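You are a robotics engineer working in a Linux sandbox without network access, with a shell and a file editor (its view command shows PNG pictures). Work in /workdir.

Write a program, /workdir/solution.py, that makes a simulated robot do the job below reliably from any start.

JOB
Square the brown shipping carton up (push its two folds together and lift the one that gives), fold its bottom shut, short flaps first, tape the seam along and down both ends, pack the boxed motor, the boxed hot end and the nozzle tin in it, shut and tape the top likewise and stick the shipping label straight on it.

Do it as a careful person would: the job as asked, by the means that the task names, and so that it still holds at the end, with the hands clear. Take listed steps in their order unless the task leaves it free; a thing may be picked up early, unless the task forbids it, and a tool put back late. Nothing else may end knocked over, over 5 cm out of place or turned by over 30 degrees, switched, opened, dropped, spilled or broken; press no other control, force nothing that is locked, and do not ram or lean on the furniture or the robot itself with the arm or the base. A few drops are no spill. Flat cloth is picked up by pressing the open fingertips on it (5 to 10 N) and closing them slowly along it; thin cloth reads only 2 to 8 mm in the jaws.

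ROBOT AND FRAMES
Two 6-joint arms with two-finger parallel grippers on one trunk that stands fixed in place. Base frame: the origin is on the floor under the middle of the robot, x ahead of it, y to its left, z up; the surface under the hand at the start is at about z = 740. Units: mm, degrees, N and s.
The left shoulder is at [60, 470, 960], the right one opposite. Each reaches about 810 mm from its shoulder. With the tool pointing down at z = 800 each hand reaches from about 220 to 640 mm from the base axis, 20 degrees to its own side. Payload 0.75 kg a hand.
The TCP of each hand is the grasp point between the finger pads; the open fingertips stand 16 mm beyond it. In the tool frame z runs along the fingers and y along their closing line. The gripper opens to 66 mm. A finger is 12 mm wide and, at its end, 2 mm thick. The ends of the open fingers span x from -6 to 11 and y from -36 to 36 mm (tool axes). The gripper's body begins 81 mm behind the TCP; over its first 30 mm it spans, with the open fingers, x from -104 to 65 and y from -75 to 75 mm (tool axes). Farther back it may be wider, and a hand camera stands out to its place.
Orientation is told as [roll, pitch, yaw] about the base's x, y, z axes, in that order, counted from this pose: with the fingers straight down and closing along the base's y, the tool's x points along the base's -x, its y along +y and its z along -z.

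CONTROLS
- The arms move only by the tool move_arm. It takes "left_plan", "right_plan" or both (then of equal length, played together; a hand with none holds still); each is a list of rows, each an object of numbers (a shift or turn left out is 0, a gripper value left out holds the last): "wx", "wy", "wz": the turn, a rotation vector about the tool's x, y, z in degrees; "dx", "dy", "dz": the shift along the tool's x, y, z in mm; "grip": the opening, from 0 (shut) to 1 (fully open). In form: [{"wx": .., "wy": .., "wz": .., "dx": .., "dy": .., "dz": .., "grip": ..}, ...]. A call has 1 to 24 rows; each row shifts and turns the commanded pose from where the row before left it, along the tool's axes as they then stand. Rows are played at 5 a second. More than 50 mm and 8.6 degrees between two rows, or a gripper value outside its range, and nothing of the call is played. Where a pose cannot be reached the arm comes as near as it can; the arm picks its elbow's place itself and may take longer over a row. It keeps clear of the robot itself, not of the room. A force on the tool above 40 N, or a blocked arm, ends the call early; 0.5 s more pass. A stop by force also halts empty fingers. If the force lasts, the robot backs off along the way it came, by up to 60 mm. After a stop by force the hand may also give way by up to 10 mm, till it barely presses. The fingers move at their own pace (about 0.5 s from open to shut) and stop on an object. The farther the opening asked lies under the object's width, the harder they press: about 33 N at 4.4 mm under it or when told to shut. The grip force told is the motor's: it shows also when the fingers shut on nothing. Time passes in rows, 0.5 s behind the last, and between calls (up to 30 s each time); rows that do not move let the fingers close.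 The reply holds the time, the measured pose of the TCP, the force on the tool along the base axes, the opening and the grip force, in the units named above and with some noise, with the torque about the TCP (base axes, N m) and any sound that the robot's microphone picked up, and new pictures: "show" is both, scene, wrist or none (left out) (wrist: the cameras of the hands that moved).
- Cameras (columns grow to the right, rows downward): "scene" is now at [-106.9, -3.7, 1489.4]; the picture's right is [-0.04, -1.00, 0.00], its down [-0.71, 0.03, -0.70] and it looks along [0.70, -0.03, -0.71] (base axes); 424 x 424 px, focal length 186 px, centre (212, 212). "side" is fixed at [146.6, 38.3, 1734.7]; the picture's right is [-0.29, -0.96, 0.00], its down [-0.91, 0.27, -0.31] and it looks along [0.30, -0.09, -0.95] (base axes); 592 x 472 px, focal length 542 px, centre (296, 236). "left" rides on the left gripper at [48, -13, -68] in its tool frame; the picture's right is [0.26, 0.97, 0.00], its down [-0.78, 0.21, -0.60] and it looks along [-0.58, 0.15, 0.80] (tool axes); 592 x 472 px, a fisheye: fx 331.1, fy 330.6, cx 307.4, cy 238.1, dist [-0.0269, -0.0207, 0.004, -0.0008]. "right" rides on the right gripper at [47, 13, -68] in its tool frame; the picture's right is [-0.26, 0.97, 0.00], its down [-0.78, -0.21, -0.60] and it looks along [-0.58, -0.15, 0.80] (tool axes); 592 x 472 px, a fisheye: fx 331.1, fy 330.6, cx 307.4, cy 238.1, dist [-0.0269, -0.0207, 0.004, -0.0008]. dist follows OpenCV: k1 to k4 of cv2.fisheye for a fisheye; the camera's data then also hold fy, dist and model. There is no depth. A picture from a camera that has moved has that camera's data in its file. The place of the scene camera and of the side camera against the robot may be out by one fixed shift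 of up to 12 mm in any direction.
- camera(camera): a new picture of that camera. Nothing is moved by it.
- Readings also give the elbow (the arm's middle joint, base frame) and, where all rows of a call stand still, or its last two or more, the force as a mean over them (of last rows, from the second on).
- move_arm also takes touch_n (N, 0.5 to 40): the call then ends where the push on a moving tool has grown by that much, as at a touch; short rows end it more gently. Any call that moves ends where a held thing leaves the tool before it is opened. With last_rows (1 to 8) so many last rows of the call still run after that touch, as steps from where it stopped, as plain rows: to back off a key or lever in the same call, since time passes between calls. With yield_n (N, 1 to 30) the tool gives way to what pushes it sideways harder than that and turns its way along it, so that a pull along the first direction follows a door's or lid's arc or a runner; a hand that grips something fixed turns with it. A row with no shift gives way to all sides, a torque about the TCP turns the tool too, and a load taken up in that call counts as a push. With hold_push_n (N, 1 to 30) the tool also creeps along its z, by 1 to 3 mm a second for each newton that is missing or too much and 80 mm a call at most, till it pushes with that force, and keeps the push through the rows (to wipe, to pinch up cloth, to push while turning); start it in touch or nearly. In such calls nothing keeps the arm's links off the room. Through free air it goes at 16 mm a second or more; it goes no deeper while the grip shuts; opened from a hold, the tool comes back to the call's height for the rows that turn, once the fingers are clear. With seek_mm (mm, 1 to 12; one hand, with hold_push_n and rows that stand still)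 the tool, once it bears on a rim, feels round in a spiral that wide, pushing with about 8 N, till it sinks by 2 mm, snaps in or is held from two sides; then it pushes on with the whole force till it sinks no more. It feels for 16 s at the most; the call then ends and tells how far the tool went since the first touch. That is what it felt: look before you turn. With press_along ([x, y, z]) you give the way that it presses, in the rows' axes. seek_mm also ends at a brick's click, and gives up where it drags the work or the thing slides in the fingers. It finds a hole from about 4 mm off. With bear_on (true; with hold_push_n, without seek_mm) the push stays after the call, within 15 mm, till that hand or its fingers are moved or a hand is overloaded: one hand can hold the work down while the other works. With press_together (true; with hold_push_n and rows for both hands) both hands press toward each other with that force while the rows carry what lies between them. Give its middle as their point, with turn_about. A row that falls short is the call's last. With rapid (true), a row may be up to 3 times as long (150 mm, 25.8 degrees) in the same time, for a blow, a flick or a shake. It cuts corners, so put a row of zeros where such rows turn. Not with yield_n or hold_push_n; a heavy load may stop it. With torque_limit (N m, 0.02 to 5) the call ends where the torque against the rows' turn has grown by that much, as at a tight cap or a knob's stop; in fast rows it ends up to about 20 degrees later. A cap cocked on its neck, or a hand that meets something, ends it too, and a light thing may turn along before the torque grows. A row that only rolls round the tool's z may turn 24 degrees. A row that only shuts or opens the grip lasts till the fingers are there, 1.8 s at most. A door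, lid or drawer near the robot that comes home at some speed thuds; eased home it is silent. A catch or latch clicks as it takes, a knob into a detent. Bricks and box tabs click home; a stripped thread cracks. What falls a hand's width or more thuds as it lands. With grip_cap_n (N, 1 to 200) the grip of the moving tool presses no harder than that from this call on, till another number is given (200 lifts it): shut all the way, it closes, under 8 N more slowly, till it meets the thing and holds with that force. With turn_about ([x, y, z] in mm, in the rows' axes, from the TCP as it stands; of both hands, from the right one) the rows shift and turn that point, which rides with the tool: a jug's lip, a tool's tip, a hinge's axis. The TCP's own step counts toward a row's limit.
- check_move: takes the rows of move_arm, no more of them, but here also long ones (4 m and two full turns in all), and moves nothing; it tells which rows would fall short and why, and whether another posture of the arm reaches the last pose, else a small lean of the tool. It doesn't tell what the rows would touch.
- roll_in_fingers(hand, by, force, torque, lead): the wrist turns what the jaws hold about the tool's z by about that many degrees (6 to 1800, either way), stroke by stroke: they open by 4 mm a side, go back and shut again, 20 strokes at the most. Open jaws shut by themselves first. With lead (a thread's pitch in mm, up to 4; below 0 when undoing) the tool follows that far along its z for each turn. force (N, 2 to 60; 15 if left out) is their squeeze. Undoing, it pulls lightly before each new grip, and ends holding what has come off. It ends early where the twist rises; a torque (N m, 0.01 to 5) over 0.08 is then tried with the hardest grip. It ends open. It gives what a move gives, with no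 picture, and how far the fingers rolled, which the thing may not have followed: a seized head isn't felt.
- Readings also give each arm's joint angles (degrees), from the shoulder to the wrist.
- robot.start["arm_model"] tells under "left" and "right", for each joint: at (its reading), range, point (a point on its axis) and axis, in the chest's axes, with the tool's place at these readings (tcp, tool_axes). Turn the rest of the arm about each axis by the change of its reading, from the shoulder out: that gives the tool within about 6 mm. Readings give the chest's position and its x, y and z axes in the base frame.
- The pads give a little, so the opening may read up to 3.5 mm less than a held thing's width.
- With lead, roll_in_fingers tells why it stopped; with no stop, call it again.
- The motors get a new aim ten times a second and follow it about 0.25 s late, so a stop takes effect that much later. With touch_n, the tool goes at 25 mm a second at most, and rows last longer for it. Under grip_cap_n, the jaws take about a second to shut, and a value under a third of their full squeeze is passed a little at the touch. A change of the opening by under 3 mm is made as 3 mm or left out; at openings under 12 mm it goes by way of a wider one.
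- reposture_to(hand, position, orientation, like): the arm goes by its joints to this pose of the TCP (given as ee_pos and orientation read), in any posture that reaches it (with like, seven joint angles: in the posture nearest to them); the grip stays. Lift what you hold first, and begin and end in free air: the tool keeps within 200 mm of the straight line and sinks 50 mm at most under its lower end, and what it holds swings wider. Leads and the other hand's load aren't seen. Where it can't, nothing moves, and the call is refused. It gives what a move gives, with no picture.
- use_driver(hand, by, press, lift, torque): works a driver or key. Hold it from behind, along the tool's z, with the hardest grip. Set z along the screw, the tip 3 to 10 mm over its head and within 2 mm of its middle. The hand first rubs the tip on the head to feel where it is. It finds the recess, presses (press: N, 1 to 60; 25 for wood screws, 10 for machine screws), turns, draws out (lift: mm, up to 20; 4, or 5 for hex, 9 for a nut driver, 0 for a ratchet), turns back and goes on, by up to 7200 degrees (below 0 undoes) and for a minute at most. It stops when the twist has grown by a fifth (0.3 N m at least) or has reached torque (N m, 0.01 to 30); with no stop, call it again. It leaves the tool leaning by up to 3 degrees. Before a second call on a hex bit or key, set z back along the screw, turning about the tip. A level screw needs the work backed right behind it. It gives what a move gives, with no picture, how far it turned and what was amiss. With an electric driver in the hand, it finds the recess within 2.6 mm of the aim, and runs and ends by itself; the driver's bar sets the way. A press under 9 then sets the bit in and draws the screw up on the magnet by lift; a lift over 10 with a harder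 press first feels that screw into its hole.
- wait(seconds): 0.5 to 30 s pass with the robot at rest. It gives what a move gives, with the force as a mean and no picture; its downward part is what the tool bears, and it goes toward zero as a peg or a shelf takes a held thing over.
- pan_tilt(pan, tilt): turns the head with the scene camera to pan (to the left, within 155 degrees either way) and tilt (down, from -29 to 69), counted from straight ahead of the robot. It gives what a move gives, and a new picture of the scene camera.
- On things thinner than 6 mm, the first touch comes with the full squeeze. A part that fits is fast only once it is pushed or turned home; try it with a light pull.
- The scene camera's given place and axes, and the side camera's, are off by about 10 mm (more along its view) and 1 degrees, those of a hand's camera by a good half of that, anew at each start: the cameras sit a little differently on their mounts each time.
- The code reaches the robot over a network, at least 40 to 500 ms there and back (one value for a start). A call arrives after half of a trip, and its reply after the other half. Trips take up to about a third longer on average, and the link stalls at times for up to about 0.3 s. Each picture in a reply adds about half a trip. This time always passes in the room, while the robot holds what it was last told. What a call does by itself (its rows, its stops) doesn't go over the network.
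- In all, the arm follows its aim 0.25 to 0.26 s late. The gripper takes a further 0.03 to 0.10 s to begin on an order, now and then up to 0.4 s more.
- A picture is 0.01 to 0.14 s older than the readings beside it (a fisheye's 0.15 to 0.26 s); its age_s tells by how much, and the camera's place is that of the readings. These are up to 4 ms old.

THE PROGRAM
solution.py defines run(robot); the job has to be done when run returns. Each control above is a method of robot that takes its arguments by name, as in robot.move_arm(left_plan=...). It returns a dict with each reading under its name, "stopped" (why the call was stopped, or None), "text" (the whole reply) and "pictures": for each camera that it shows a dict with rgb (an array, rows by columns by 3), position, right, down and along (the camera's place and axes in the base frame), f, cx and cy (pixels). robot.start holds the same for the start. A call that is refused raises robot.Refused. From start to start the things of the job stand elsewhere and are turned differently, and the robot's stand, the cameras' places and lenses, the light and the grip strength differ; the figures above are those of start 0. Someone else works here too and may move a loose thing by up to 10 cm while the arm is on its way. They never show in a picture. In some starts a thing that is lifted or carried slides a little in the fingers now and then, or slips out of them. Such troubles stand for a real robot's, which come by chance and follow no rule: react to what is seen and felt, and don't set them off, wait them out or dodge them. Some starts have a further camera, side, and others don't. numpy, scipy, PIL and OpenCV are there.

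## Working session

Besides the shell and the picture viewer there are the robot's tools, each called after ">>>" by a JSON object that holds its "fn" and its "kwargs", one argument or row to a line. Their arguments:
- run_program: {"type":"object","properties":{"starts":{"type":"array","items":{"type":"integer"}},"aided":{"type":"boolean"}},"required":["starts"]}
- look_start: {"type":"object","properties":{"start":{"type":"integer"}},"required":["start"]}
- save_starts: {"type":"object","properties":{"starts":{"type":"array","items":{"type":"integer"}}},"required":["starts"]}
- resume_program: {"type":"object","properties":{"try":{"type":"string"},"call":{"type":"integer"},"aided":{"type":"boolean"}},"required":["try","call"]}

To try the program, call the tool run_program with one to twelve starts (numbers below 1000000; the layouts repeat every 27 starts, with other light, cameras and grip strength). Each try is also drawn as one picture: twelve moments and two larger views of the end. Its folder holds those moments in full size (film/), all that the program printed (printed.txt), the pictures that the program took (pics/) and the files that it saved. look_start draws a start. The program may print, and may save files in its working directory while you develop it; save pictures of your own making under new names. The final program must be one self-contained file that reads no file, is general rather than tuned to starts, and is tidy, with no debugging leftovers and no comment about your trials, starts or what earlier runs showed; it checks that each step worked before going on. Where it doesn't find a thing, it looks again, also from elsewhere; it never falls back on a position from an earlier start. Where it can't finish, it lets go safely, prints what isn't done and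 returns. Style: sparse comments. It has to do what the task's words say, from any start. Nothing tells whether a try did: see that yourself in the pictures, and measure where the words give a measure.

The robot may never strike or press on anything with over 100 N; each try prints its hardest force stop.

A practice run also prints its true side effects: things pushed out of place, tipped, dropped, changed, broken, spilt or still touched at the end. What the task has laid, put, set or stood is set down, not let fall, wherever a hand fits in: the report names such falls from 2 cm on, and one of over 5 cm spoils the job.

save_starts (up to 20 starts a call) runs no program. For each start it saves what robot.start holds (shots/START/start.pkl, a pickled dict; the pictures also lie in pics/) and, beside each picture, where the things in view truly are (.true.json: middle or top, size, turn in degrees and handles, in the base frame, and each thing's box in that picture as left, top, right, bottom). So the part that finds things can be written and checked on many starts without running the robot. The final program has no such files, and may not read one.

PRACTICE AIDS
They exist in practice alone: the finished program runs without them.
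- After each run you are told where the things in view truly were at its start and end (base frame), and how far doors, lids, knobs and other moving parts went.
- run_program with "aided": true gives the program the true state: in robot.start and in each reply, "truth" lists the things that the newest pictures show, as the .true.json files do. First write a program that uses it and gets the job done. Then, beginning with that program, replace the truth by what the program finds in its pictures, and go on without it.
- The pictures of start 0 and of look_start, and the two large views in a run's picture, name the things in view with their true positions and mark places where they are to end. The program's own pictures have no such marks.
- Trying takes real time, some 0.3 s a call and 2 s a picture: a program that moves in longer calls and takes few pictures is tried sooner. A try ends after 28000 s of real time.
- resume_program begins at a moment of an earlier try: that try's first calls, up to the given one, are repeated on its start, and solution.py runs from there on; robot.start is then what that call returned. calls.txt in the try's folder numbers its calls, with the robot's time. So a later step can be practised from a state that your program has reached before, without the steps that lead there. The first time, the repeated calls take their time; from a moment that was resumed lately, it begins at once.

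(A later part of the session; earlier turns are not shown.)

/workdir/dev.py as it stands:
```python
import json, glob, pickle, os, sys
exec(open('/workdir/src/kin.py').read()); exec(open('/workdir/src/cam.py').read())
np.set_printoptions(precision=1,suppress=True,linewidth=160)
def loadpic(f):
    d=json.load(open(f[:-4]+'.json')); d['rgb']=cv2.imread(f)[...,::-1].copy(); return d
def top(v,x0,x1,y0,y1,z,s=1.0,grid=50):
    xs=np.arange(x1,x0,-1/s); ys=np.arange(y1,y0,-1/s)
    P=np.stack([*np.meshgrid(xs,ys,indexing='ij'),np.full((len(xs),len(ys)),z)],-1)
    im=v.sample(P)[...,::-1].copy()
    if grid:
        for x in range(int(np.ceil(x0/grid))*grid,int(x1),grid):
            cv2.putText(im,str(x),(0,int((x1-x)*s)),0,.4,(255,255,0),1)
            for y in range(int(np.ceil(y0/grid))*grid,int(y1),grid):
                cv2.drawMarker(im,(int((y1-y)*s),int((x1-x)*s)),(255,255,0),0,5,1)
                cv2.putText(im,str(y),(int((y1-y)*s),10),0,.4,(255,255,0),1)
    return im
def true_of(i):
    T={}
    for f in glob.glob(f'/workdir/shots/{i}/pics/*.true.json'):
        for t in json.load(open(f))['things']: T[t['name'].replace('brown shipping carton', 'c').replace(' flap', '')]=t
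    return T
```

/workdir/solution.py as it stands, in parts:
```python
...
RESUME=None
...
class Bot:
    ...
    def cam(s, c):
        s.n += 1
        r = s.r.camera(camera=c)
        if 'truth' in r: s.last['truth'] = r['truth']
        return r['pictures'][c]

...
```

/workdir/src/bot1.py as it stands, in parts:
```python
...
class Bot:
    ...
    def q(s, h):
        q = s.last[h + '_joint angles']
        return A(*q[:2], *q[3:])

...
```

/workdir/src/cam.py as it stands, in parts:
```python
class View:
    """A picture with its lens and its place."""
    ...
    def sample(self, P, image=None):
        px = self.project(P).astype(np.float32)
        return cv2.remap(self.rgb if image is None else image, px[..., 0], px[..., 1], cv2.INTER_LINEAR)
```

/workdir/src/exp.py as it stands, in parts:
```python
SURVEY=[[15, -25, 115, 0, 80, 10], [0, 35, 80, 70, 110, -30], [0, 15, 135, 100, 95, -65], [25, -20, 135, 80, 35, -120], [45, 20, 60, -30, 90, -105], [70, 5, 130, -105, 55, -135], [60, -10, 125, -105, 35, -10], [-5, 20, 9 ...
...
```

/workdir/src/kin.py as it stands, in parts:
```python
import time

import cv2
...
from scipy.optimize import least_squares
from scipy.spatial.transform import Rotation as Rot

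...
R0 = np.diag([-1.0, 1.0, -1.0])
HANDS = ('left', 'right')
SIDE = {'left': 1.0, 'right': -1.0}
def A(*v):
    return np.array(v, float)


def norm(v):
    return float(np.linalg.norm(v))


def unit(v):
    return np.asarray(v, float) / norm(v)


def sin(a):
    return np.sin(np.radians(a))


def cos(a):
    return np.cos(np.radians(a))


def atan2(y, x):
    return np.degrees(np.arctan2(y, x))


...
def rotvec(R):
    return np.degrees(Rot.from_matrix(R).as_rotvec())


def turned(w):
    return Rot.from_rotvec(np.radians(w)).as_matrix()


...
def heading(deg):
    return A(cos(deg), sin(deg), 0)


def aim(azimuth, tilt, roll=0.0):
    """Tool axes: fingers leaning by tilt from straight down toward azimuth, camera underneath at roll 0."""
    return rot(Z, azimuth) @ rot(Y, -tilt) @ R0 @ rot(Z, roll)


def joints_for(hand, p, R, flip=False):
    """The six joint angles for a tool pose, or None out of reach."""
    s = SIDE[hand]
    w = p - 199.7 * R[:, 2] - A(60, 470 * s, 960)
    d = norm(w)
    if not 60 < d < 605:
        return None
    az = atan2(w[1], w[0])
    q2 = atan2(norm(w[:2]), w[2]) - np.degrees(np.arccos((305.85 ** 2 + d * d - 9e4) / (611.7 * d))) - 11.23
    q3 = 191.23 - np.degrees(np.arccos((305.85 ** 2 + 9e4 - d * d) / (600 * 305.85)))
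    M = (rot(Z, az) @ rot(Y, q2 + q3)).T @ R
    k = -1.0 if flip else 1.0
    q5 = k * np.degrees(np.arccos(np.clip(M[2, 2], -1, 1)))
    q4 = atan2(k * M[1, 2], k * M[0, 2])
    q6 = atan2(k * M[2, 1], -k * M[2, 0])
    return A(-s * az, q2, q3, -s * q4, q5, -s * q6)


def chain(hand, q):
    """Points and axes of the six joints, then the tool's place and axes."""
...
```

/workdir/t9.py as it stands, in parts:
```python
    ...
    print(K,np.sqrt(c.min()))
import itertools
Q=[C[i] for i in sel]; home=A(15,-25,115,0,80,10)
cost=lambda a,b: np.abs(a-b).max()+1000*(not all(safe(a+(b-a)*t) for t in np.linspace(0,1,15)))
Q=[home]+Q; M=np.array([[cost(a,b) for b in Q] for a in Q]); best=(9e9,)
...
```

```bash
cd /workdir
cat > t10.py <<'E'
exec(open('dev.py').read())
np.set_printoptions(precision=2)
def grav(h,q):
    P,ax,t,R=chain(h,q)
    ms=[(1,0.79,P[1]*.3+P[2]*.7),(2,0.73,P[2]*.38+P[3]*.62),(4,0.12,P[3]+47*R[:,2]),(5,0.85,P[3]+R@A(-12,0,115))]
    return A(*[sum(m*9.81e-3*ax[j]@np.cross(c-P[j],-Z) for k,m,c in ms if k>=j) for j in range(6)])
for st in (0,1,5032):
    D,F=pickle.load(open(f'runs/023_start{st}/data.pkl','rb'))
    for h in HANDS:
        f=[x for x in F if x[0]==h]
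        d=np.array([x[2]-x[1] for x in f]); e=np.array([x[2]-x[3] for x in f]); T=np.abs([grav(h,x[2]) for x in f]); still=np.array([x[5] for x in f])
        o=[]
        for j in range(6):
            k=(np.abs(d[:,j])>2.4)&(still==0); s=np.sign(d[k,j]); M=np.c_[s*0+1,s,s*(T[k,j]-T[:,j].mean())*(j in(1,2))]
            c=np.linalg.lstsq(M,e[k,j],rcond=None)[0]; i=np.where(still==8)[0]
            o.append(f"{c[0]:.2f} {c[1]:.2f} {c[2]:.2f} ({(M@c-e[k,j]).std():.2f}) r{(e[i,j]@e[i-1,j])/(e[i-1,j]@e[i-1,j]):.2f}".replace('0.','.'))
        print(st,h[0],' | '.join(o))
print(T.mean(0),T.std(0))
E
python3 t10.py; ls runs/023_start5032/pics | head -5
```

```text
0 l -.12 .14 .00 (.15) r.90 | -.76 .56 .11 (.27) r.97 | -.24 .50 .01 (.15) r.74 | .16 .36 .00 (.41) r.93 | -.34 .28 .00 (.23) r.83 | -.06 .39 .00 (.38) r.89
0 r -.06 .16 .00 (.14) r.77 | -.77 .52 .11 (.24) r.94 | -.18 .53 .09 (.23) r.80 | .11 .39 .00 (.43) r1.04 | -.26 .27 .00 (.21) r.95 | -.08 .41 .00 (.35) r1.29
1 l -.11 .19 .00 (.15) r.89 | -.81 .53 .12 (.22) r.96 | -.12 .47 .07 (.18) r.83 | .07 .40 .00 (.32) r.84 | -.20 .28 .00 (.26) r.89 | -.00 .23 .00 (.32) r.91
1 r -.11 .14 .00 (.14) r.97 | -.82 .56 .11 (.18) r.96 | -.27 .52 -.07 (.28) r.86 | .07 .30 .00 (.41) r.96 | -.20 .29 .00 (.22) r.89 | -.08 .31 .00 (.31) r.94
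5032 l -.09 .15 .00 (.15) r.97 | -.87 .56 .14 (.22) r.96 | -.11 .52 .06 (.15) r.71 | .01 .29 .00 (.49) r1.00 | -.34 .22 .00 (.21) r.93 | .04 .34 .00 (.37) r.95
5032 r -.08 .12 .00 (.14) r1.02 | -.77 .53 .15 (.20) r.96 | -.20 .58 .09 (.15) r.81 | .05 .35 .00 (.39) r.77 | -.23 .25 .00 (.17) r.92 | -.01 .36 .00 (.40) r.88
[0.   5.87 4.19 0.35 0.31 0.02] [0.   1.61 0.41 0.27 0.18 0.02]
000_left.json
000_left.png
000_right.json
000_right.png
000_scene.json
```

```bash
cd /workdir && cat >> t10.py <<'E'
F=sum([pickle.load(open(f'runs/023_start{st}/data.pkl','rb'))[1] for st in (0,1,5032)],[])
d=np.array([x[2]-x[1] for x in F]); e=np.array([x[2]-x[3] for x in F]); T=np.array([grav('left',x[2]) for x in F]); q=np.array([x[2] for x in F]); big=np.abs(d).max(1)>5
for j in range(6):
  for name,k in (('big',(np.abs(d[:,j])>2)&big),('small',(np.abs(d[:,j])>1.5)&~big)):
    s=np.sign(d[k,j]); M=np.c_[s*0+1,T[k,j],q[k,j]/100,s,s*np.abs(T[k,j]),d[k,j]/np.abs(d[k]).max(1)]
    c=np.linalg.lstsq(M,e[k,j],rcond=1e-6)[0]; print('J',j,name,c,(M@c-e[k,j]).std().round(2))
E
python3 t10.py | grep ^J; ls runs/023_start5032/pics | grep side
```

```text
J 0 big [-0.06  0.   -0.05  0.14  0.    0.09] 0.14
J 0 small [-0.11 -0.    0.09  0.17  0.   -0.07] 0.15
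J 1 big [ 0.59 -0.24  0.97  0.27  0.06  0.07] 0.16
J 1 small [ 1.45 -0.39  3.07  0.35  0.08 -0.23] 0.18
J 2 big [-0.53  0.1  -0.11  0.81 -0.07 -0.11] 0.21
J 2 small [-0.17 -0.06  0.08  0.37 -0.01  0.06] 0.26
J 3 big [-0.06 -0.6   0.08  0.3  -0.01 -0.03] 0.29
J 3 small [-0.08 -0.51  0.38  0.38 -0.07 -0.08] 0.26
J 4 big [-0.06 -0.61 -0.08  0.2   0.2  -0.07] 0.18
J 4 small [-0.05 -0.51 -0.22  0.23  0.06  0.08] 0.22
J 5 big [-0.01 -3.69  0.15  0.15 -5.21  0.35] 0.31
J 5 small [ 0.01 -3.27  0.33 -0.05  4.43  0.24] 0.28
000_side.json
000_side.png
```

```bash
cd /workdir && cat > src/calib.py <<'E'


# ---------------------------------------------------------------- self-calibration

SHEETS = ((A(200, -650, 765), X, Y, 600, 1400), (A(690, -280, 700), unit(A(92, 0, 133)), Y, 420, 560))


def joint_reading(reply, hand):
    return np.delete(A(*reply[hand + '_joint angles']), 2)


def corrected(view, hand, q, zero, mount):
    """Place and axes of a hand camera, given the joints' zero errors and the mount's error."""
    p0, R0_ = chain(hand, q)[2:]
    p1, R1 = chain(hand, q + zero)[2:]
    return p1 + R1 @ (R0_.T @ (view.p - p0) + mount[:3]), R1 @ turned(mount[3:]) @ R0_.T @ view.R


def open_view(images):
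    """Where a hand camera sees past its own fingers."""
    bright = np.percentile([cv2.GaussianBlur(i.max(2), (0, 0), 0.7) for i in images], 80, axis=0)
    return (bright > 0.5 * np.percentile(bright, 70)).astype(np.uint8) * 255


def features(view, mask):
    """Keypoints of a picture laid flat on the bench and on a slope behind it."""
    sift = cv2.SIFT_create(contrastThreshold=0.012, edgeThreshold=8, enable_precise_upscale=True)
    grey, found = cv2.cvtColor(view.rgb, cv2.COLOR_RGB2GRAY), []
    for origin, a, b, rows, cols in SHEETS:
        P = origin + np.arange(rows)[:, None, None] * a + np.arange(cols)[:, None] * b
        flat, rays = view.sample(P, grey), units(P - view.p)
        seen = (view.sample(P, mask) > 250) & (rays @ view.R[:, 2] > 0.3) & (np.abs(rays @ np.cross(a, b)) > 0.35)
        room = cv2.distanceTransform(seen.astype(np.uint8), cv2.DIST_L2, 3)
        keys = {k.pt: k for k in sift.detect(flat) if 2.5 < k.size < 20 and room[int(k.pt[1]), int(k.pt[0])] > 1.5 * k.size + 5}
        keys = sorted(keys.values(), key=lambda k: -k.response)[:400]
        if len(keys) < 5:
            found.append(None)
            continue
        for k in keys:
            k.angle = 0
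        keys, words = sift.compute(flat, keys)
        places = origin + np.array([k.pt for k in keys]) @ np.array([b, a])
        found.append((places, units(places - view.p) @ view.R, np.sqrt(words / (words.sum(1, keepdims=True) + 1e-9))))
    return found


def matches(found):
    """Rows of: two pictures' numbers and the rays on which they see the same point."""
    rows = []
    for a, b in itertools.combinations(range(len(found)), 2):
        for F, G in zip(found[a], found[b]):
            if F is None or G is None:
                continue
            like = F[2] @ G[2].T * (cdist(F[0], G[0]) < 140)
            j, top = like.argmax(1), np.sort(like, 1)
            ok = (like.argmax(0)[j] == np.arange(len(j))) & (1 - top[:, -1] < 0.55 * (1 - top[:, -2])) & (top[:, -1] > 0.9)
            if ok.sum() >= 5:
                rows.append(np.column_stack([np.tile([a, b], (ok.sum(), 1)), F[1][ok], G[1][j[ok]]])[:60])
    return np.vstack(rows) if rows else np.zeros((0, 8))


def finger_tips(view, mask, p, R):
    """The two fingertips in the tool frame (p, R), from their outlines."""
    tips = []
    for side in (-1, 1):
        ys, xs = np.meshgrid(np.arange(24, 44, 0.1) * side, np.arange(-16, 4, 0.1))
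        dark = view.sample(p + np.stack([xs, ys, 0 * xs + 16], -1) @ R.T, mask) < 128
        lead = dark & (xs <= xs[dark].min() + 0.5)
        tips.append((xs[lead].mean(), ys[lead].mean()))
    return np.array(tips)


def calibrate(shots, scene, masks):
    """Joint zeros, camera mounts and the scene camera's error that make all pictures agree."""
    views = [view for _, _, view in shots] + [scene]
    found = [features(view, masks[hand]) for hand, _, view in shots]
    rows = matches(found + [features(scene, np.full(scene.rgb.shape[:2], 255, np.uint8))])
    a, b = rows[:, :2].T.astype(int)

    def split(x):
        return {h: (np.append(x[11 * i:11 * i + 5], 0), x[11 * i + 5:11 * i + 11]) for i, h in enumerate(HANDS)}

    def misses(x):
        arms = split(x)
        poses = [corrected(view, hand, q, *arms[hand]) for hand, q, view in shots]
        p, R = map(np.array, zip(*poses, (scene.p + x[22:25], turned(x[25:]) @ scene.R)))
        da, db = np.einsum('nij,nj->ni', R[a], rows[:, 2:5]), np.einsum('nij,nj->ni', R[b], rows[:, 5:])
        na, nb = np.cross(da, p[b] - p[a]), np.cross(db, p[b] - p[a])
        return 331 * (na * db).sum(1) / np.sqrt((na * na + nb * nb).sum(1) + 400)

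    spread = A(*[2, 1, 1, 3, 3, 6, 6, 6, 1.5, 1.5, 4] * 2, 15, 15, 15, 1.5, 1.5, 1.5)
    x = np.zeros(28)
    for scale in (30, 30, 15, 15, 8, 8, 4, 4, 2, 2, 1, 1, 1, 0.7, 0.7, 0.7):
        r = misses(x)
        weight = 1 / (3 * scale * (1 + (r / scale) ** 2))
        J = np.column_stack([(misses(x + 1e-3 * e) - r) * 1e3 * weight for e in np.eye(28)])
        x = x - np.linalg.solve(J.T @ J + np.diag(spread ** -2), J.T @ (r * weight) + x / spread ** 2)
    return split(x), x[22:], int((np.abs(r) < 1).sum())
E
python3 - <<'E'
s=open('/workdir/src/kin.py').read()
s=s.replace("import time\n","import itertools\nimport time\n").replace("from scipy.spatial.transform","from scipy.spatial.distance import cdist\nfrom scipy.spatial.transform")
s=s.replace("def sin(a)","def units(v):\n    return v / np.linalg.norm(v, axis=-1, keepdims=True)\n\n\ndef sin(a)")
open('/workdir/src/kin.py','w').write(s)
E
cat > t11.py <<'E'
exec(open('dev.py').read()); exec(open('src/calib.py').read())
np.set_printoptions(precision=2)
for f in sys.argv[1:]:
    D=pickle.load(open(f'runs/{f}/data.pkl','rb'))
    if isinstance(D,tuple): D=D[0]
    shots=[(h,joint_reading(r,h),View(p)) for h,p,r in D if h in HANDS]; scene=[View(p) for h,p,r in D if h=='scene'][0]
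    masks={h:open_view([v.rgb for k,_,v in shots if k==h]) for h in HANDS}
    t=time.time(); arms,sc,n=calibrate(shots,scene,masks); print(f,n,sc,round(time.time()-t))
    for h in HANDS:
        _,q,v=[s for s in shots if s[0]==h][0]
        T=finger_tips(View(v.pic,*corrected(v,h,q,*arms[h])),masks[h],*chain(h,q+arms[h][0])[2:]); d=T[1]-T[0]
        print(' ',arms[h][0][:5],arms[h][1],T.mean(0),round(norm(d),1),round(atan2(-d[0],d[1]),2))
E
python3 t11.py 014_start0 023_start0 014_start1 023_start1 014_start2 023_start5032
```

```text
014_start0 37152 [-11.1    5.    -0.2   -0.05   0.62   1.53] 32
  [-1.08 -0.23 -0.48  0.26  3.58] [4.66 0.54 4.34 0.1  0.67 3.14] [-15.75  -0.14] 83.7 0.0
  [ 2.25 -0.13 -0.59 -3.51 -1.2 ] [-5.34  4.89 -2.19 -0.34 -0.23  6.03] [-12.8   -1.93] 83.6 4.05
023_start0 11698 [-11.4    4.82   1.01  -0.03   0.55   1.51] 13
  [-1.06 -0.23 -0.66  0.2   3.75] [4.46 1.03 3.37 0.14 0.65 3.21] [-15.75   0.24] 84.0 0.0
  [ 2.26 -0.45 -0.47 -3.53 -1.19] [-6.42  4.14 -2.55 -0.43 -0.11  6.  ] [-13.57  -2.1 ] 83.5 3.0
014_start1 37155 [-8.71 -8.99 -2.86 -0.22  0.22 -0.24] 31
  [-1.01 -0.16  0.04  2.08  0.04] [-3.25  4.96 12.8   0.45  0.17  0.61] [-15.75   0.13] 85.1 -0.0
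  [ 0.5  -0.15  0.12 -1.01 -1.55] [-4.63 -1.08  2.23  0.1  -0.95  4.27] [-14.47  -1.52] 84.6 1.73
023_start1 13272 [-7.6  -7.15  0.84 -0.15  0.31 -0.36] 13
  [-1.04 -0.31  0.07  2.09  0.04] [-3.11  4.88 12.71  0.41  0.13  0.6 ] [-15.74   0.12] 84.9 0.0
  [ 0.51 -0.19  0.1  -1.03 -1.56] [-5.41 -0.73  0.03  0.05 -0.83  4.38] [-14.31  -1.69] 84.3 1.96
014_start2 52948 [ 1.13 -0.32  2.78 -0.06 -0.12  0.14] 33
  [-0.37  0.14 -0.76  0.04 -1.53] [ 2.77 -3.13 -2.9  -0.43 -0.05 -2.23] [-14.72   1.62] 84.3 -1.4
  [ 0.96  0.07 -0.39 -2.03 -3.5 ] [ 3.43 -0.27 -2.68 -0.47  0.76 -1.03] [-15.74  -0.48] 83.6 0.0
023_start5032 12259 [ 2.13 -2.46  3.72 -0.34  0.22  0.22] 13
  [-1.13 -0.15  0.14  1.23  1.32] [ 6.13 -1.11  0.56  0.36  0.17 -0.24] [-15.74   1.72] 83.4 -0.01
  [ 0.14  0.   -0.06  1.14 -1.66] [ 5.38  6.99 -4.69 -0.4   0.05  2.55] [-15.73  -1.9 ] 83.7 0.03
```

```bash
cd /workdir && cat > t11.py <<'E'
exec(open('dev.py').read()); exec(open('src/calib.py').read())
np.set_printoptions(precision=2); out=[]
for f in sys.argv[1:]:
    D=pickle.load(open(f'runs/{f}/data.pkl','rb'))
    if isinstance(D,tuple): D=D[0]
    shots=[(h,joint_reading(r,h),View(p)) for h,p,r in D if h in HANDS]; scene=[View(p) for h,p,r in D if h=='scene'][0]
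    masks={h:open_view([v.rgb for k,_,v in shots if k==h]) for h in HANDS}
    if not os.path.exists(f'v/cal_{f}.pkl'): pickle.dump(calibrate(shots,scene,masks),open(f'v/cal_{f}.pkl','wb'))
    arms,sc,n=pickle.load(open(f'v/cal_{f}.pkl','rb')); row=[]
    for h in HANDS:
        _,q,v=[s for s in shots if s[0]==h][0]
        v=View(v.pic,*corrected(v,h,q,*arms[h])); p,R=chain(h,q+arms[h][0])[2:]
        ys, xs = np.meshgrid(np.arange(-50, 50, 1/6), np.arange(-15, 20, 1/6))
        im=np.percentile([s[2].rgb for s in shots if s[0]==h],80,axis=0).astype(np.uint8)
        im=v.sample(p + np.stack([xs, ys, 0 * xs + 16], -1) @ R.T,im)[...,::-1].copy()
        for y in (-33,33): cv2.line(im,((y+50)*6,0),((y+50)*6,300),(255,0,0))
        cv2.line(im,(0,90),(600,90),(255,0,0)); row.append(im)
    out.append(np.hstack(row))
cv2.imwrite('v/a.jpg',np.vstack(out))
E
python3 t11.py 023_start0 023_start1 023_start5032
```

```text
(no output)
```

View /workdir/v/a.jpg

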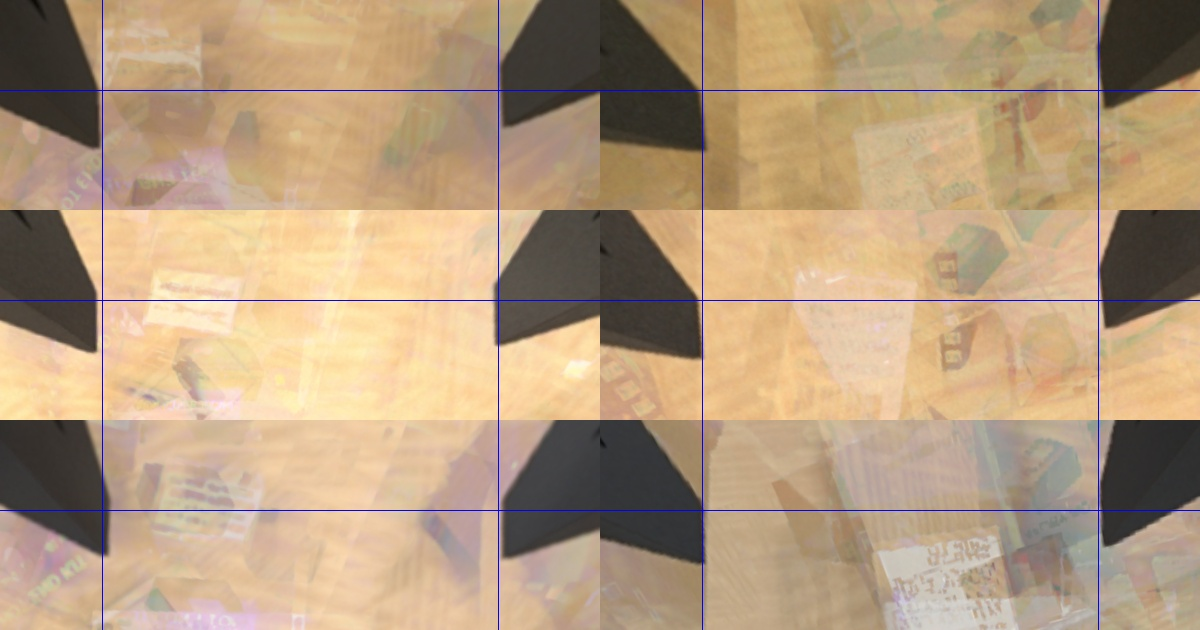

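```bash
cd /workdir && python3 - <<'E'
s=open('src/calib.py').read()
i=s.index("def finger_tips")
s=s[:i]+'''def finger_tips(view, mask, p, R):
    """The camera's rays to the corners of the two open fingertips."""
    tips = []
    for side in (-1, 1):
        ys, xs = np.meshgrid(np.arange(27, 38, 0.1) * side, np.arange(-10, 20, 0.1))
        P = p + np.stack([xs, ys, 0 * xs + 16], -1) @ R.T
        lead = np.where(view.sample(P, mask) < 128, xs - 0.7 * side * ys, -99)
        tips.append(P[lead >= lead.max() - 0.4].mean(0))
    return units(np.array(tips) - view.p) @ view.R


def calibrate(shots, scene, masks):
    """Joint zeros, camera mounts and the scene camera's error that make all pictures agree."""
    found = [features(view, masks[hand]) for hand, _, view in shots]
    rows = matches(found + [features(scene, np.full(scene.rgb.shape[:2], 255, np.uint8))])
    a, b = rows[:, :2].T.astype(int)
    last = {hand: (q, view) for hand, q, view in shots}

    def split(x):
        return dict(zip(HANDS, x[:24].reshape(2, 2, 6)))

    def misses(x):
        arms = split(x)
        poses = [corrected(view, hand, q, *arms[hand]) for hand, q, view in shots]
        p, R = map(np.array, zip(*poses, (scene.p + x[24:27], turned(x[27:]) @ scene.R)))
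        da, db = np.einsum('nij,nj->ni', R[a], rows[:, 2:5]), np.einsum('nij,nj->ni', R[b], rows[:, 5:])
        na, nb = np.cross(da, p[b] - p[a]), np.cross(db, p[b] - p[a])
        out = [331 * (na * db).sum(1) / np.sqrt((na * na + nb * nb).sum(1) + 400)]
        for hand, (q, view) in last.items():
            eye, axes = corrected(view, hand, q, *arms[hand])
            tcp, tool = chain(hand, q + arms[hand][0])[2:]
            eye, d = (eye - tcp) @ tool, tips[hand] @ axes.T @ tool
            out.append((eye + d * (16 - eye[2]) / d[:, 2:])[:, :2].ravel() - A(6.8, -33.5, 6.8, 33.5))
        return np.concatenate(out)

    spread = A(*[2, 1, 1, 3, 3, 3, 6, 6, 6, 1.5, 1.5, 1.5] * 2, 15, 15, 15, 1.5, 1.5, 1.5)
    x = np.zeros(30)
    for scale in (30, 30, 15, 15, 8, 8, 4, 4, 2, 2, 1, 1, 1, 0.7, 0.7, 0.7):
        tips = {hand: finger_tips(View(view.pic, *corrected(view, hand, q, *split(x)[hand])), masks[hand],
                                  *chain(hand, q + split(x)[hand][0])[2:]) for hand, (q, view) in last.items()}
        r = misses(x)
        weight = 1 / (3 * scale * (1 + (r / scale) ** 2))
        weight[-8:] = 3 if scale < 3 else 0
        J = np.column_stack([(misses(x + 1e-3 * e) - r) * 1e3 * weight for e in np.eye(30)])
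        x = x - np.linalg.solve(J.T @ J + np.diag(spread ** -2), J.T @ (r * weight) + x / spread ** 2)
    return split(x), x[24:], int((np.abs(r) < 1).sum())
'''
open('src/calib.py','w').write(s)
s=open('src/kin.py').read()
s=s.replace("import time\n","import time\nfrom typing import NamedTuple\n")
s=s.replace("def joints_for(",'''class Pose(NamedTuple):
    p: np.ndarray
    R: np.ndarray

    def __add__(self, shift):
        return Pose(self.p + shift, self.R)

    def __sub__(self, shift):
        return Pose(self.p - shift, self.R)

    def about(self, centre, W):
        return Pose(centre + W @ (self.p - centre), W @ self.R)


def tip(p, R):
    """The tool pose that puts the fingertips at p."""
    return Pose(p - R @ A(2, 0, 16), R)


def joints_for(''')
open('src/kin.py','w').write(s)
E
cat > src/rig.py <<'E'


# ---------------------------------------------------------------- moving and looking

HOME = A(15, -25, 115, 0, 80, 10)
SURVEY = ((15, -25, 115, 0, 80, 10), (0, 35, 80, 70, 110, -30), (0, 15, 135, 100, 95, -65), (25, -20, 135, 80, 35, -120),
          (45, 20, 60, -30, 90, -105), (70, 5, 130, -105, 55, -135), (60, -10, 125, -105, 35, -10), (65, 10, 125, -80, 50, 100),
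          (35, 25, 45, 25, 100, 35), (-5, 20, 90, 45, 50, 140), (-5, 5, 125, 100, 35, 70))
LOW, HIGH = A(-170, -100, 15, -168, -100, -169), A(170, 69, 175, 168, 124, 169)


class Trouble(Exception):
    """A step that did not work."""


def solve(hand, pose):
    q = joints_for(hand, *pose)
    return q if q is not None and (LOW < q).all() and (q < HIGH).all() else None


def lag(hand, q, way):
    """How far the joints trail their command under gravity and friction."""
    points, axes, p, R = chain(hand, q)
    lever = (axes * np.cross(p - 90 * R[:, 2] - points, -Z)).sum(1) / 1000
    return way * (A(0.15, 0.3, 0.5, 0.32, 0.25, 0.3) + A(0, 0.6, 0, 0, 0, 0) * lever) - A(0, 1.7, 0.5, 5, 6, 0) * lever


class Rig:
    def __init__(self, robot):
        self.robot, self.reply = robot, robot.start
        self.zero, self.mount, self.way, self.trim = ({h: np.zeros(6) for h in HANDS} for _ in range(4))
        self.scene_error, self.masks = np.zeros(6), {}
        self.sent = {h: self.reading(h) for h in HANDS}
        self.goal = {h: self.joints(h) for h in HANDS}

    def reading(self, hand):
        R = Rot.from_euler('xyz', self.reply[hand + '_orientation'], degrees=True).as_matrix() @ R0
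        return Pose(A(*self.reply[hand + '_ee_pos']), R)

    def joints(self, hand):
        return joint_reading(self.reply, hand) + self.zero[hand]

    def pose(self, hand):
        return Pose(*chain(hand, self.joints(hand))[2:])

    def aimed(self, hand):
        return Pose(*chain(hand, self.goal[hand])[2:])

    def width(self, hand):
        return self.reply[hand + '_gripper_width']

    def play(self, paths, grip=None, show=None, **options):
        """Sends both hands' joint paths as rows; False if a call was stopped."""
        rows = {h: [] for h in paths}
        for qs in zip(*paths.values()):
            ends = {}
            for h, q in zip(paths, qs):
                self.way[h] = np.clip(self.way[h] + (q - self.goal[h]) / 0.15, -1, 1)
                self.goal[h] = q
                p, R = chain(h, q - self.zero[h] + self.trim[h] + lag(h, q, self.way[h]))[2:]
                ends[h] = p - self.sent[h].p, rotvec(self.sent[h].R.T @ R)
            n = int(max(max(norm(d) / 49, norm(w) / 8.5) for d, w in ends.values())) + 1
            for h, (d, w) in ends.items():
                for _ in range(n):
                    p, R = self.sent[h]
                    row = dict(zip(('dx', 'dy', 'dz', 'wx', 'wy', 'wz'), map(float, np.append(d @ R, w) / n)))
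                    rows[h].append(row if grip is None else dict(row, grip=float(grip)))
                    self.sent[h] = Pose(p + d / n, R @ turned(w / n))
        count = len(rows[next(iter(rows))])
        for i in range(0, count, 24):
            if show and i + 24 >= count:
                options['show'] = show
            self.reply = self.robot.move_arm(**{h + '_plan': r[i:i + 24] for h, r in rows.items()}, **options)
            if self.reply['stopped']:
                for h in paths:
                    self.sent[h], self.goal[h] = self.reading(h), self.joints(h)
                return False
        return True

    def go(self, speed=35, swing=False, rest=0, **options):
        """Moves the hands named left and right through a pose or a list of poses, on straight lines or by their joints."""
        routes = {h: options.pop(h) for h in HANDS if h in options}
        routes = {h: [r] if isinstance(r, Pose) else r for h, r in routes.items()}
        paths = {h: [self.goal[h]] for h in routes}
        for poses in zip(*routes.values()):
            legs = {h: self.leg(h, paths[h][-1], pose, swing) for h, pose in zip(routes, poses)}
            n = 1
            for h, leg in legs.items():
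                marks = [chain(h, leg(t))[2:] for t in np.linspace(0, 1, 5)]
                for (p0, Ra), (p1, Rb) in zip(marks, marks[1:]):
                    n = max(n, int(4 * max(norm(p1 - p0), 5.5 * norm(rotvec(Ra.T @ Rb))) / speed) + 1)
            for h, leg in legs.items():
                paths[h] += [leg(i / n) for i in range(1, n + 1)]
        if swing:
            self.trim.update({h: np.zeros(6) for h in routes})
        return self.play({h: path[1:] + path[-1:] * rest for h, path in paths.items()}, **options)

    def leg(self, hand, q0, pose, swing):
        def reach(target):
            q = solve(hand, target)
            if q is None:
                raise Trouble(f'the {hand} hand cannot reach {target.p.round()}')
            return q

        if swing:
            q1 = reach(pose)
            return lambda t: q0 + (q1 - q0) * t
        p, R = chain(hand, q0)[2:]
        w = rotvec(R.T @ pose.R)
        return lambda t: reach(Pose(p + (pose.p - p) * t, R @ turned(w * t))) if t else q0

    def move(self, hand, *poses, **options):
        return self.go(**{hand: list(poses)}, **options)

    def settle(self, *hands, within=1.5):
        """Trims the command until the free hands are where they were sent."""
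        for _ in range(3):
            off = [h for h in hands if norm(self.pose(h).p - self.aimed(h).p) > within]
            if not off:
                break
            for h in off:
                miss = self.goal[h] - self.joints(h)
                miss[np.abs(miss) < 0.12] = 0
                self.trim[h] = np.clip(self.trim[h] + miss * (miss * self.way[h] >= 0), -2, 2)
                self.way[h] = np.where(miss == 0, self.way[h], np.sign(miss))
            self.play({h: [self.goal[h]] for h in off})

    def grip(self, hand, opening, **options):
        return self.play({hand: [self.goal[hand]] * 3}, grip=opening, **options)

    def park(self, *hands, **options):
        return self.go(**{h: Pose(*chain(h, HOME)[2:]) for h in hands}, swing=True, **options)

    def look(self, camera):
        view = View(self.robot.camera(camera=camera)['pictures'][camera])
        if camera not in HANDS:
            return View(view.pic, view.p + self.scene_error[:3], turned(self.scene_error[3:]) @ view.R)
        return View(view.pic, *corrected(view, camera, joint_reading(self.reply, camera), self.zero[camera], self.mount[camera]))

    def take_command(self):
        start = self.reply
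        for h in HANDS:
            self.reply = self.robot.reposture_to(hand=h, position=start[h + '_ee_pos'], orientation=start[h + '_orientation'],
                                                 like=start[h + '_joint angles'])

    def survey(self):
        """Looks at the bench from many postures and learns from that where the hands and cameras truly are."""
        shots = []
        for q in SURVEY:
            self.go(**{h: Pose(*chain(h, q)[2:]) for h in HANDS}, swing=True, speed=42, rest=2, grip=1, show='wrist')
            shots += [(h, joint_reading(self.reply, h), View(self.reply['pictures'][h])) for h in HANDS]
        self.masks = {h: open_view([view.rgb for hand, _, view in shots if hand == h]) for h in HANDS}
        arms, self.scene_error, agreeing = calibrate(shots, self.look('scene'), self.masks)
        if agreeing < 500:
            raise Trouble('the cameras could not be calibrated')
        for h, (zero, mount) in arms.items():
            self.zero[h], self.mount[h], self.goal[h] = zero, mount, self.goal[h] + zero
E
cat > src/devrig.py <<'E'


import pickle, os
np.set_printoptions(precision=2,suppress=True,linewidth=150)
class Counter:
    def __init__(s, robot): s.r=robot; s.n=0; s.start=robot.start; s.Refused=robot.Refused; s.truth=robot.start.get('truth',[]); s.T={}
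    def __getattr__(s, k):
        f=getattr(s.r,k)
        def g(**kw):
            r=f(**kw); s.n+=1
            if 'truth' in r: s.truth=r['truth']
            if r.get('stopped'): print('STOP',s.n,r['stopped'][:80])
            return r
        return g
def dev(robot, cls=None):
    c=Counter(robot); b=(cls or Rig).__new__(cls or Rig)
    if RESUME:
        st=pickle.load(open(f'/workdir/runs/{RESUME[0]}/mark_{RESUME[1]}.pkl','rb')); b.__dict__.update(st); b.robot=c; c.n=RESUME[1]
        return b
    b.__init__(c); b.take_command()
    f='/workdir/cal/%d_%d.pkl'%tuple(np.round(robot.start['pictures']['scene']['f']*A(10,0)+A(0,robot.start['head pan, tilt'][1]*10)))
    if os.path.exists(f):
        b.zero,b.mount,b.scene_error,b.masks=pickle.load(open(f,'rb'))
        for h in HANDS: b.goal[h]=b.goal[h]+b.zero[h]
    else:
        b.survey(); pickle.dump((b.zero,b.mount,b.scene_error,b.masks),open('cal_'+os.path.basename(f),'wb'))
    b.park(*HANDS)
    return b
def mark(b,name):
    print('MARK',name,b.robot.n)
    d={k:v for k,v in b.__dict__.items() if k!='robot'}; d['reply']={k:v for k,v in b.reply.items() if k!='pictures'}
    pickle.dump(d,open(f'mark_{b.robot.n}.pkl','wb'))
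def truth(b):
    return {t['name'].replace('brown shipping carton', 'c').replace(' flap', ''): t for t in b.robot.truth}
def fmt(v,d=0): return '['+' '.join(f'{x:.{d}f}' for x in v)+']'
def rep(b,*hands):
    for h in hands or HANDS:
        p,R=b.pose(h); a=b.aimed(h)
        print(f"#{b.robot.n} {h[0]} at{fmt(p)} e{fmt(p-a.p)}{fmt(rotvec(R@a.R.T))} F{fmt(b.reply[h+'_contact_force'])} q{fmt(b.joints(h))} w{b.width(h)}")
def carton(b):
    T = truth(b)
    a = next(T[n]['now'] if n!='c back wall' else 180-T[n]['now'] for n in ('c left wall','c right wall','c back wall') if n in T)
    h = -unit(next(T[n]['axis'] for n in ('c left wall','c back wall') if n in T))
    l = unit(next(k*A(*T[n]['axis']) for n,k in (('c front top',1),('c back bottom',1),('c front bottom',-1),('c back top',-1)) if n in T))
    w = np.cross(l,h); s=l*cos(a)+w*sin(a)
    c = A(*T['c']['centre']) + 73.5*s if 'c' in T else A(*T['c back wall']['centre'])-73.5*s
    if 'c' in T and 'c back wall' in T: c=(A(*T['c']['centre'])+T['c back wall']['centre'])/2
    return c,l,w,h,a
def st(b,tag='',*names):
    T = truth(b)
    o = ' '.join(f"{''.join(w[0] for w in n.split()[1:])}={t['now']:.0f}" for n, t in sorted(T.items()) if 'now' in t and abs(t['now'])>1.5 and 'wall' not in n)
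    try:
        c,l,w,h,a=carton(b); o+=f" a={a:.0f} c{fmt(c)} l{atan2(l[1],l[0]):.0f}/{l[2]*57:.0f} hz{h[2]:.2f}"
    except Exception: o+=' ?'
    for n in names:
        if n in T: o += f" | {n[-6:]} {fmt(T[n].get('centre', T[n].get('top')))} y{T[n].get('yaw')} t{T[n].get('tilt')}"
    print(' T',tag,o)
E
mkdir -p cal; cat > build.sh <<'E'
cd /workdir; for f in runs/*/cal_*.pkl; do [ -f $f ] && cp -n $f cal/$(basename $f | cut -c5-); done
(cat src/kin.py src/cam.py src/calib.py src/rig.py; [ -f src/see.py ] && cat src/see.py; [ -f src/job.py ] && cat src/job.py; echo "RESUME=${1:-None}"; cat src/devrig.py src/exp.py) > solution.py; python3 -m py_compile solution.py
E
cat > src/exp.py <<'E'
def run(robot):
    b=dev(robot); b.look('scene'); b.look('side'); mark(b,'home')
    T = truth(b); yaw = T['c inside']['yaw']
    u = heading(yaw); v = heading(yaw+90)
    c = A(*T['c inside']['top']) + 44.5*v; c[2]=740
    Lf = c - 110*u; Rf = c + 260*u
    RL = aim(yaw, 15); RR = aim(yaw+180, 25)
    b.go(left=tip(Lf-18*u+90*Z,RL), right=tip(Rf+18*u+100*Z,RR), swing=True); rep(b)
    b.go(left=tip(Lf-18*u+20*Z,RL), right=tip(Rf+18*u+20*Z,RR)); rep(b); b.settle(*HANDS); rep(b)
    b.go(left=tip(Lf-14*u-3*Z,RL), right=tip(Rf+14*u-3*Z,RR),speed=10); rep(b)
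    for k in (4,10,16):
        b.go(left=tip(Lf+k*u+0*Z,RL), right=tip(Rf-k*u+0*Z,RR),speed=8); st(b,k)
    rep(b); mark(b,'pressed')
    for h in HANDS:
      for tilt in (90,78):
        o=[]
        for x in (300,360,420):
          for z in (880,865,850,835,820):
            P=Pose(A(x,0,z),aim(0,tilt,-90*SIDE[h]))
            if solve(h,P) is None: P=Pose(A(x,0,z),aim(0,tilt,90*SIDE[h]))
            q0=b.goal[h]; q1=solve(h,P+100*Z); cur=b.sent[h]; rows=[]
            for N in [cur+150*Z,P+100*Z,P]:
                rows.append(dict(zip(('dx','dy','dz','wx','wy','wz'),map(float,np.append((N.p-cur.p)@cur.R,rotvec(cur.R.T@N.R)))))); cur=N
            t=robot.check_move(**{h+'_plan':rows})['text']
            if 'short' in t: break
          o.append((x,z))
        print(h,tilt,o,t[:150])
E
sh build.sh
```

```text
(no output)
```

>>> {"fn": "run_program", "kwargs": {
  "starts": [0],
  "aided": true
}}

```text
start 0: the program crashed; ended at 65 s after 19 calls; force stops 0; side effects: none; picture: runs/024_start0/film.png
truly, at the start (base frame, mm): brown shipping carton middle [442.0, 99.0, 742.0], turned -83.0 degrees; boxed motor middle [524.0, 314.0, 775.0], turned -95.0 degrees; brown shipping carton inside top [398.0, 94.0, 818.0], turned -83.0 degrees; boxed hot end middle [433.0, 330.0, 769.0], turned -104.0 degrees; nozzle tin middle [344.0, 342.0, 766.0], turned -100.0 degrees; shipping label middle [396.0, -428.0, 829.0], turned -93.0 degrees; brown shipping carton back bottom flap middle [373.0, -61.0, 751.0], turned to 0.0 degrees (shut 90.0, open 0.0); brown shipping carton back wall middle [461.0, -50.0, 751.0], turned to 178.0 degrees (shut 90.0, open 0.0); brown shipping carton front bottom flap middle [354.0, 88.0, 742.0],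 turned to 0.0 degrees (shut 90.0, open 0.0); brown shipping carton left bottom flap middle [354.0, 123.0, 748.0], turned to 0.0 degrees (shut 90.0, open 0.0); brown shipping carton back top flap middle [550.0, -38.0, 751.0], turned to 0.0 degrees (shut 90.0, open 0.0); red tape gun middle [466.0, -283.0, 783.0], turned -1.0 degrees; order board middle [435.0, 330.0, 747.0], turned -100.0 degrees; brown shipping carton left wall middle [438.0, 134.0, 748.0], turned to 2.0 degrees (shut 90.0, open 0.0); brown shipping carton front top flap middle [531.0, 110.0, 742.0], turned to 0.0 degrees (shut 90.0, open 0.0); brown shipping carton left top flap middle [522.0, 145.0, 748.0], turned to 0.0 degrees (shut 90.0, open 0.0)
truly, at the end (base frame, mm): brown shipping carton middle [442.0, 99.0, 742.0], turned -83.0 degrees; boxed motor middle [524.0, 314.0, 775.0], turned -95.0 degrees; brown shipping carton inside top [398.0, 94.0, 818.0], turned -83.0 degrees; boxed hot end middle [433.0, 330.0, 769.0], turned -104.0 degrees; nozzle tin middle [344.0, 342.0, 766.0], turned -100.0 degrees; shipping label middle [396.0, -428.0, 829.0], turned -93.0 degrees; label feeder middle [422.0, -429.0, 791.0], turned -93.0 degrees; order board middle [435.0, 330.0, 747.0], turned -100.0 degrees; packing tool board middle [464.0, -364.0, 747.0], turned -93.0 degrees; red tape gun middle [466.0, -283.0, 783.0], turned -1.0 degrees; grey work t-shirt middle [522.0, 633.0, 784.0], its own corners (two of the hem, then the upper outer ends) [[428.0, 625.0, 743.0], [532.0, 651.0, 742.0], [441.0, 504.0, 752.0], [453.0, 692.0, 741.0]], the middle of its top edge [632.0, 601.0, 745.0], 12% lying open; brown shipping carton left bottom flap middle [354.0, 123.0, 748.0], turned to 0.0 degrees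 (shut 90.0, open 0.0); brown shipping carton left wall middle [438.0, 134.0, 748.0], turned to 2.0 degrees (shut 90.0, open 0.0); brown shipping carton front bottom flap middle [354.0, 88.0, 742.0], turned to 0.0 degrees (shut 90.0, open 0.0); brown shipping carton left top flap middle [522.0, 145.0, 748.0], turned to 0.0 degrees (shut 90.0, open 0.0); brown shipping carton right bottom flap middle [382.0, -95.0, 744.0], turned to -0.0 degrees (shut 90.0, open 0.0)
truly, parts that move: brown shipping carton back bottom flap turns from 90 (shut) to 0 (open) degrees: 0 at the start, 0 to 0 on the way, 0 at the end; brown shipping carton back wall turns from 90 (shut) to 0 (open) degrees: 178 at the start, 178 to 178 on the way, 178 at the end; brown shipping carton front bottom flap turns from 90 (shut) to 0 (open) degrees: 0 at the start, 0 to 0 on the way, 0 at the end; brown shipping carton left bottom flap turns from 90 (shut) to 0 (open) degrees: 0 at the start, 0 to 0 on the way, 0 at the end; brown shipping carton back top flap turns from 90 (shut) to 0 (open) degrees: 0 at the start, 0 to 0 on the way, 0 at the end; brown shipping carton left wall turns from 90 (shut) to 0 (open) degrees: 2 at the start, 2 to 2 on the way, 2 at the end; brown shipping carton front top flap turns from 90 (shut) to 0 (open) degrees: 0 at the start, 0 to 0 on the way, 0 at the end; brown shipping carton left top flap turns from 90 (shut) to 0 (open) degrees: 0 at the start, 0 to 0 on the way, 0 at the end
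MARK home 19
Traceback (most recent call last):
  File "solution.py", line 495, in run
    b=dev(robot); b.look('scene'); b.look('side'); mark(b,'home')
                                                   ~~~~^^^^^^^^^^
  File "solution.py", line 468, in mark
    pickle.dump(d,open(f'mark_{b.robot.n}.pkl','wb'))
    ~~~~~~~~~~~^^^^^^^^^^^^^^^^^^^^^^^^^^^^^^^^^^^^^^
_pickle.PicklingError: Can't pickle <class '<run_path>.Pose'>: import of module '<run_path>' failed
```

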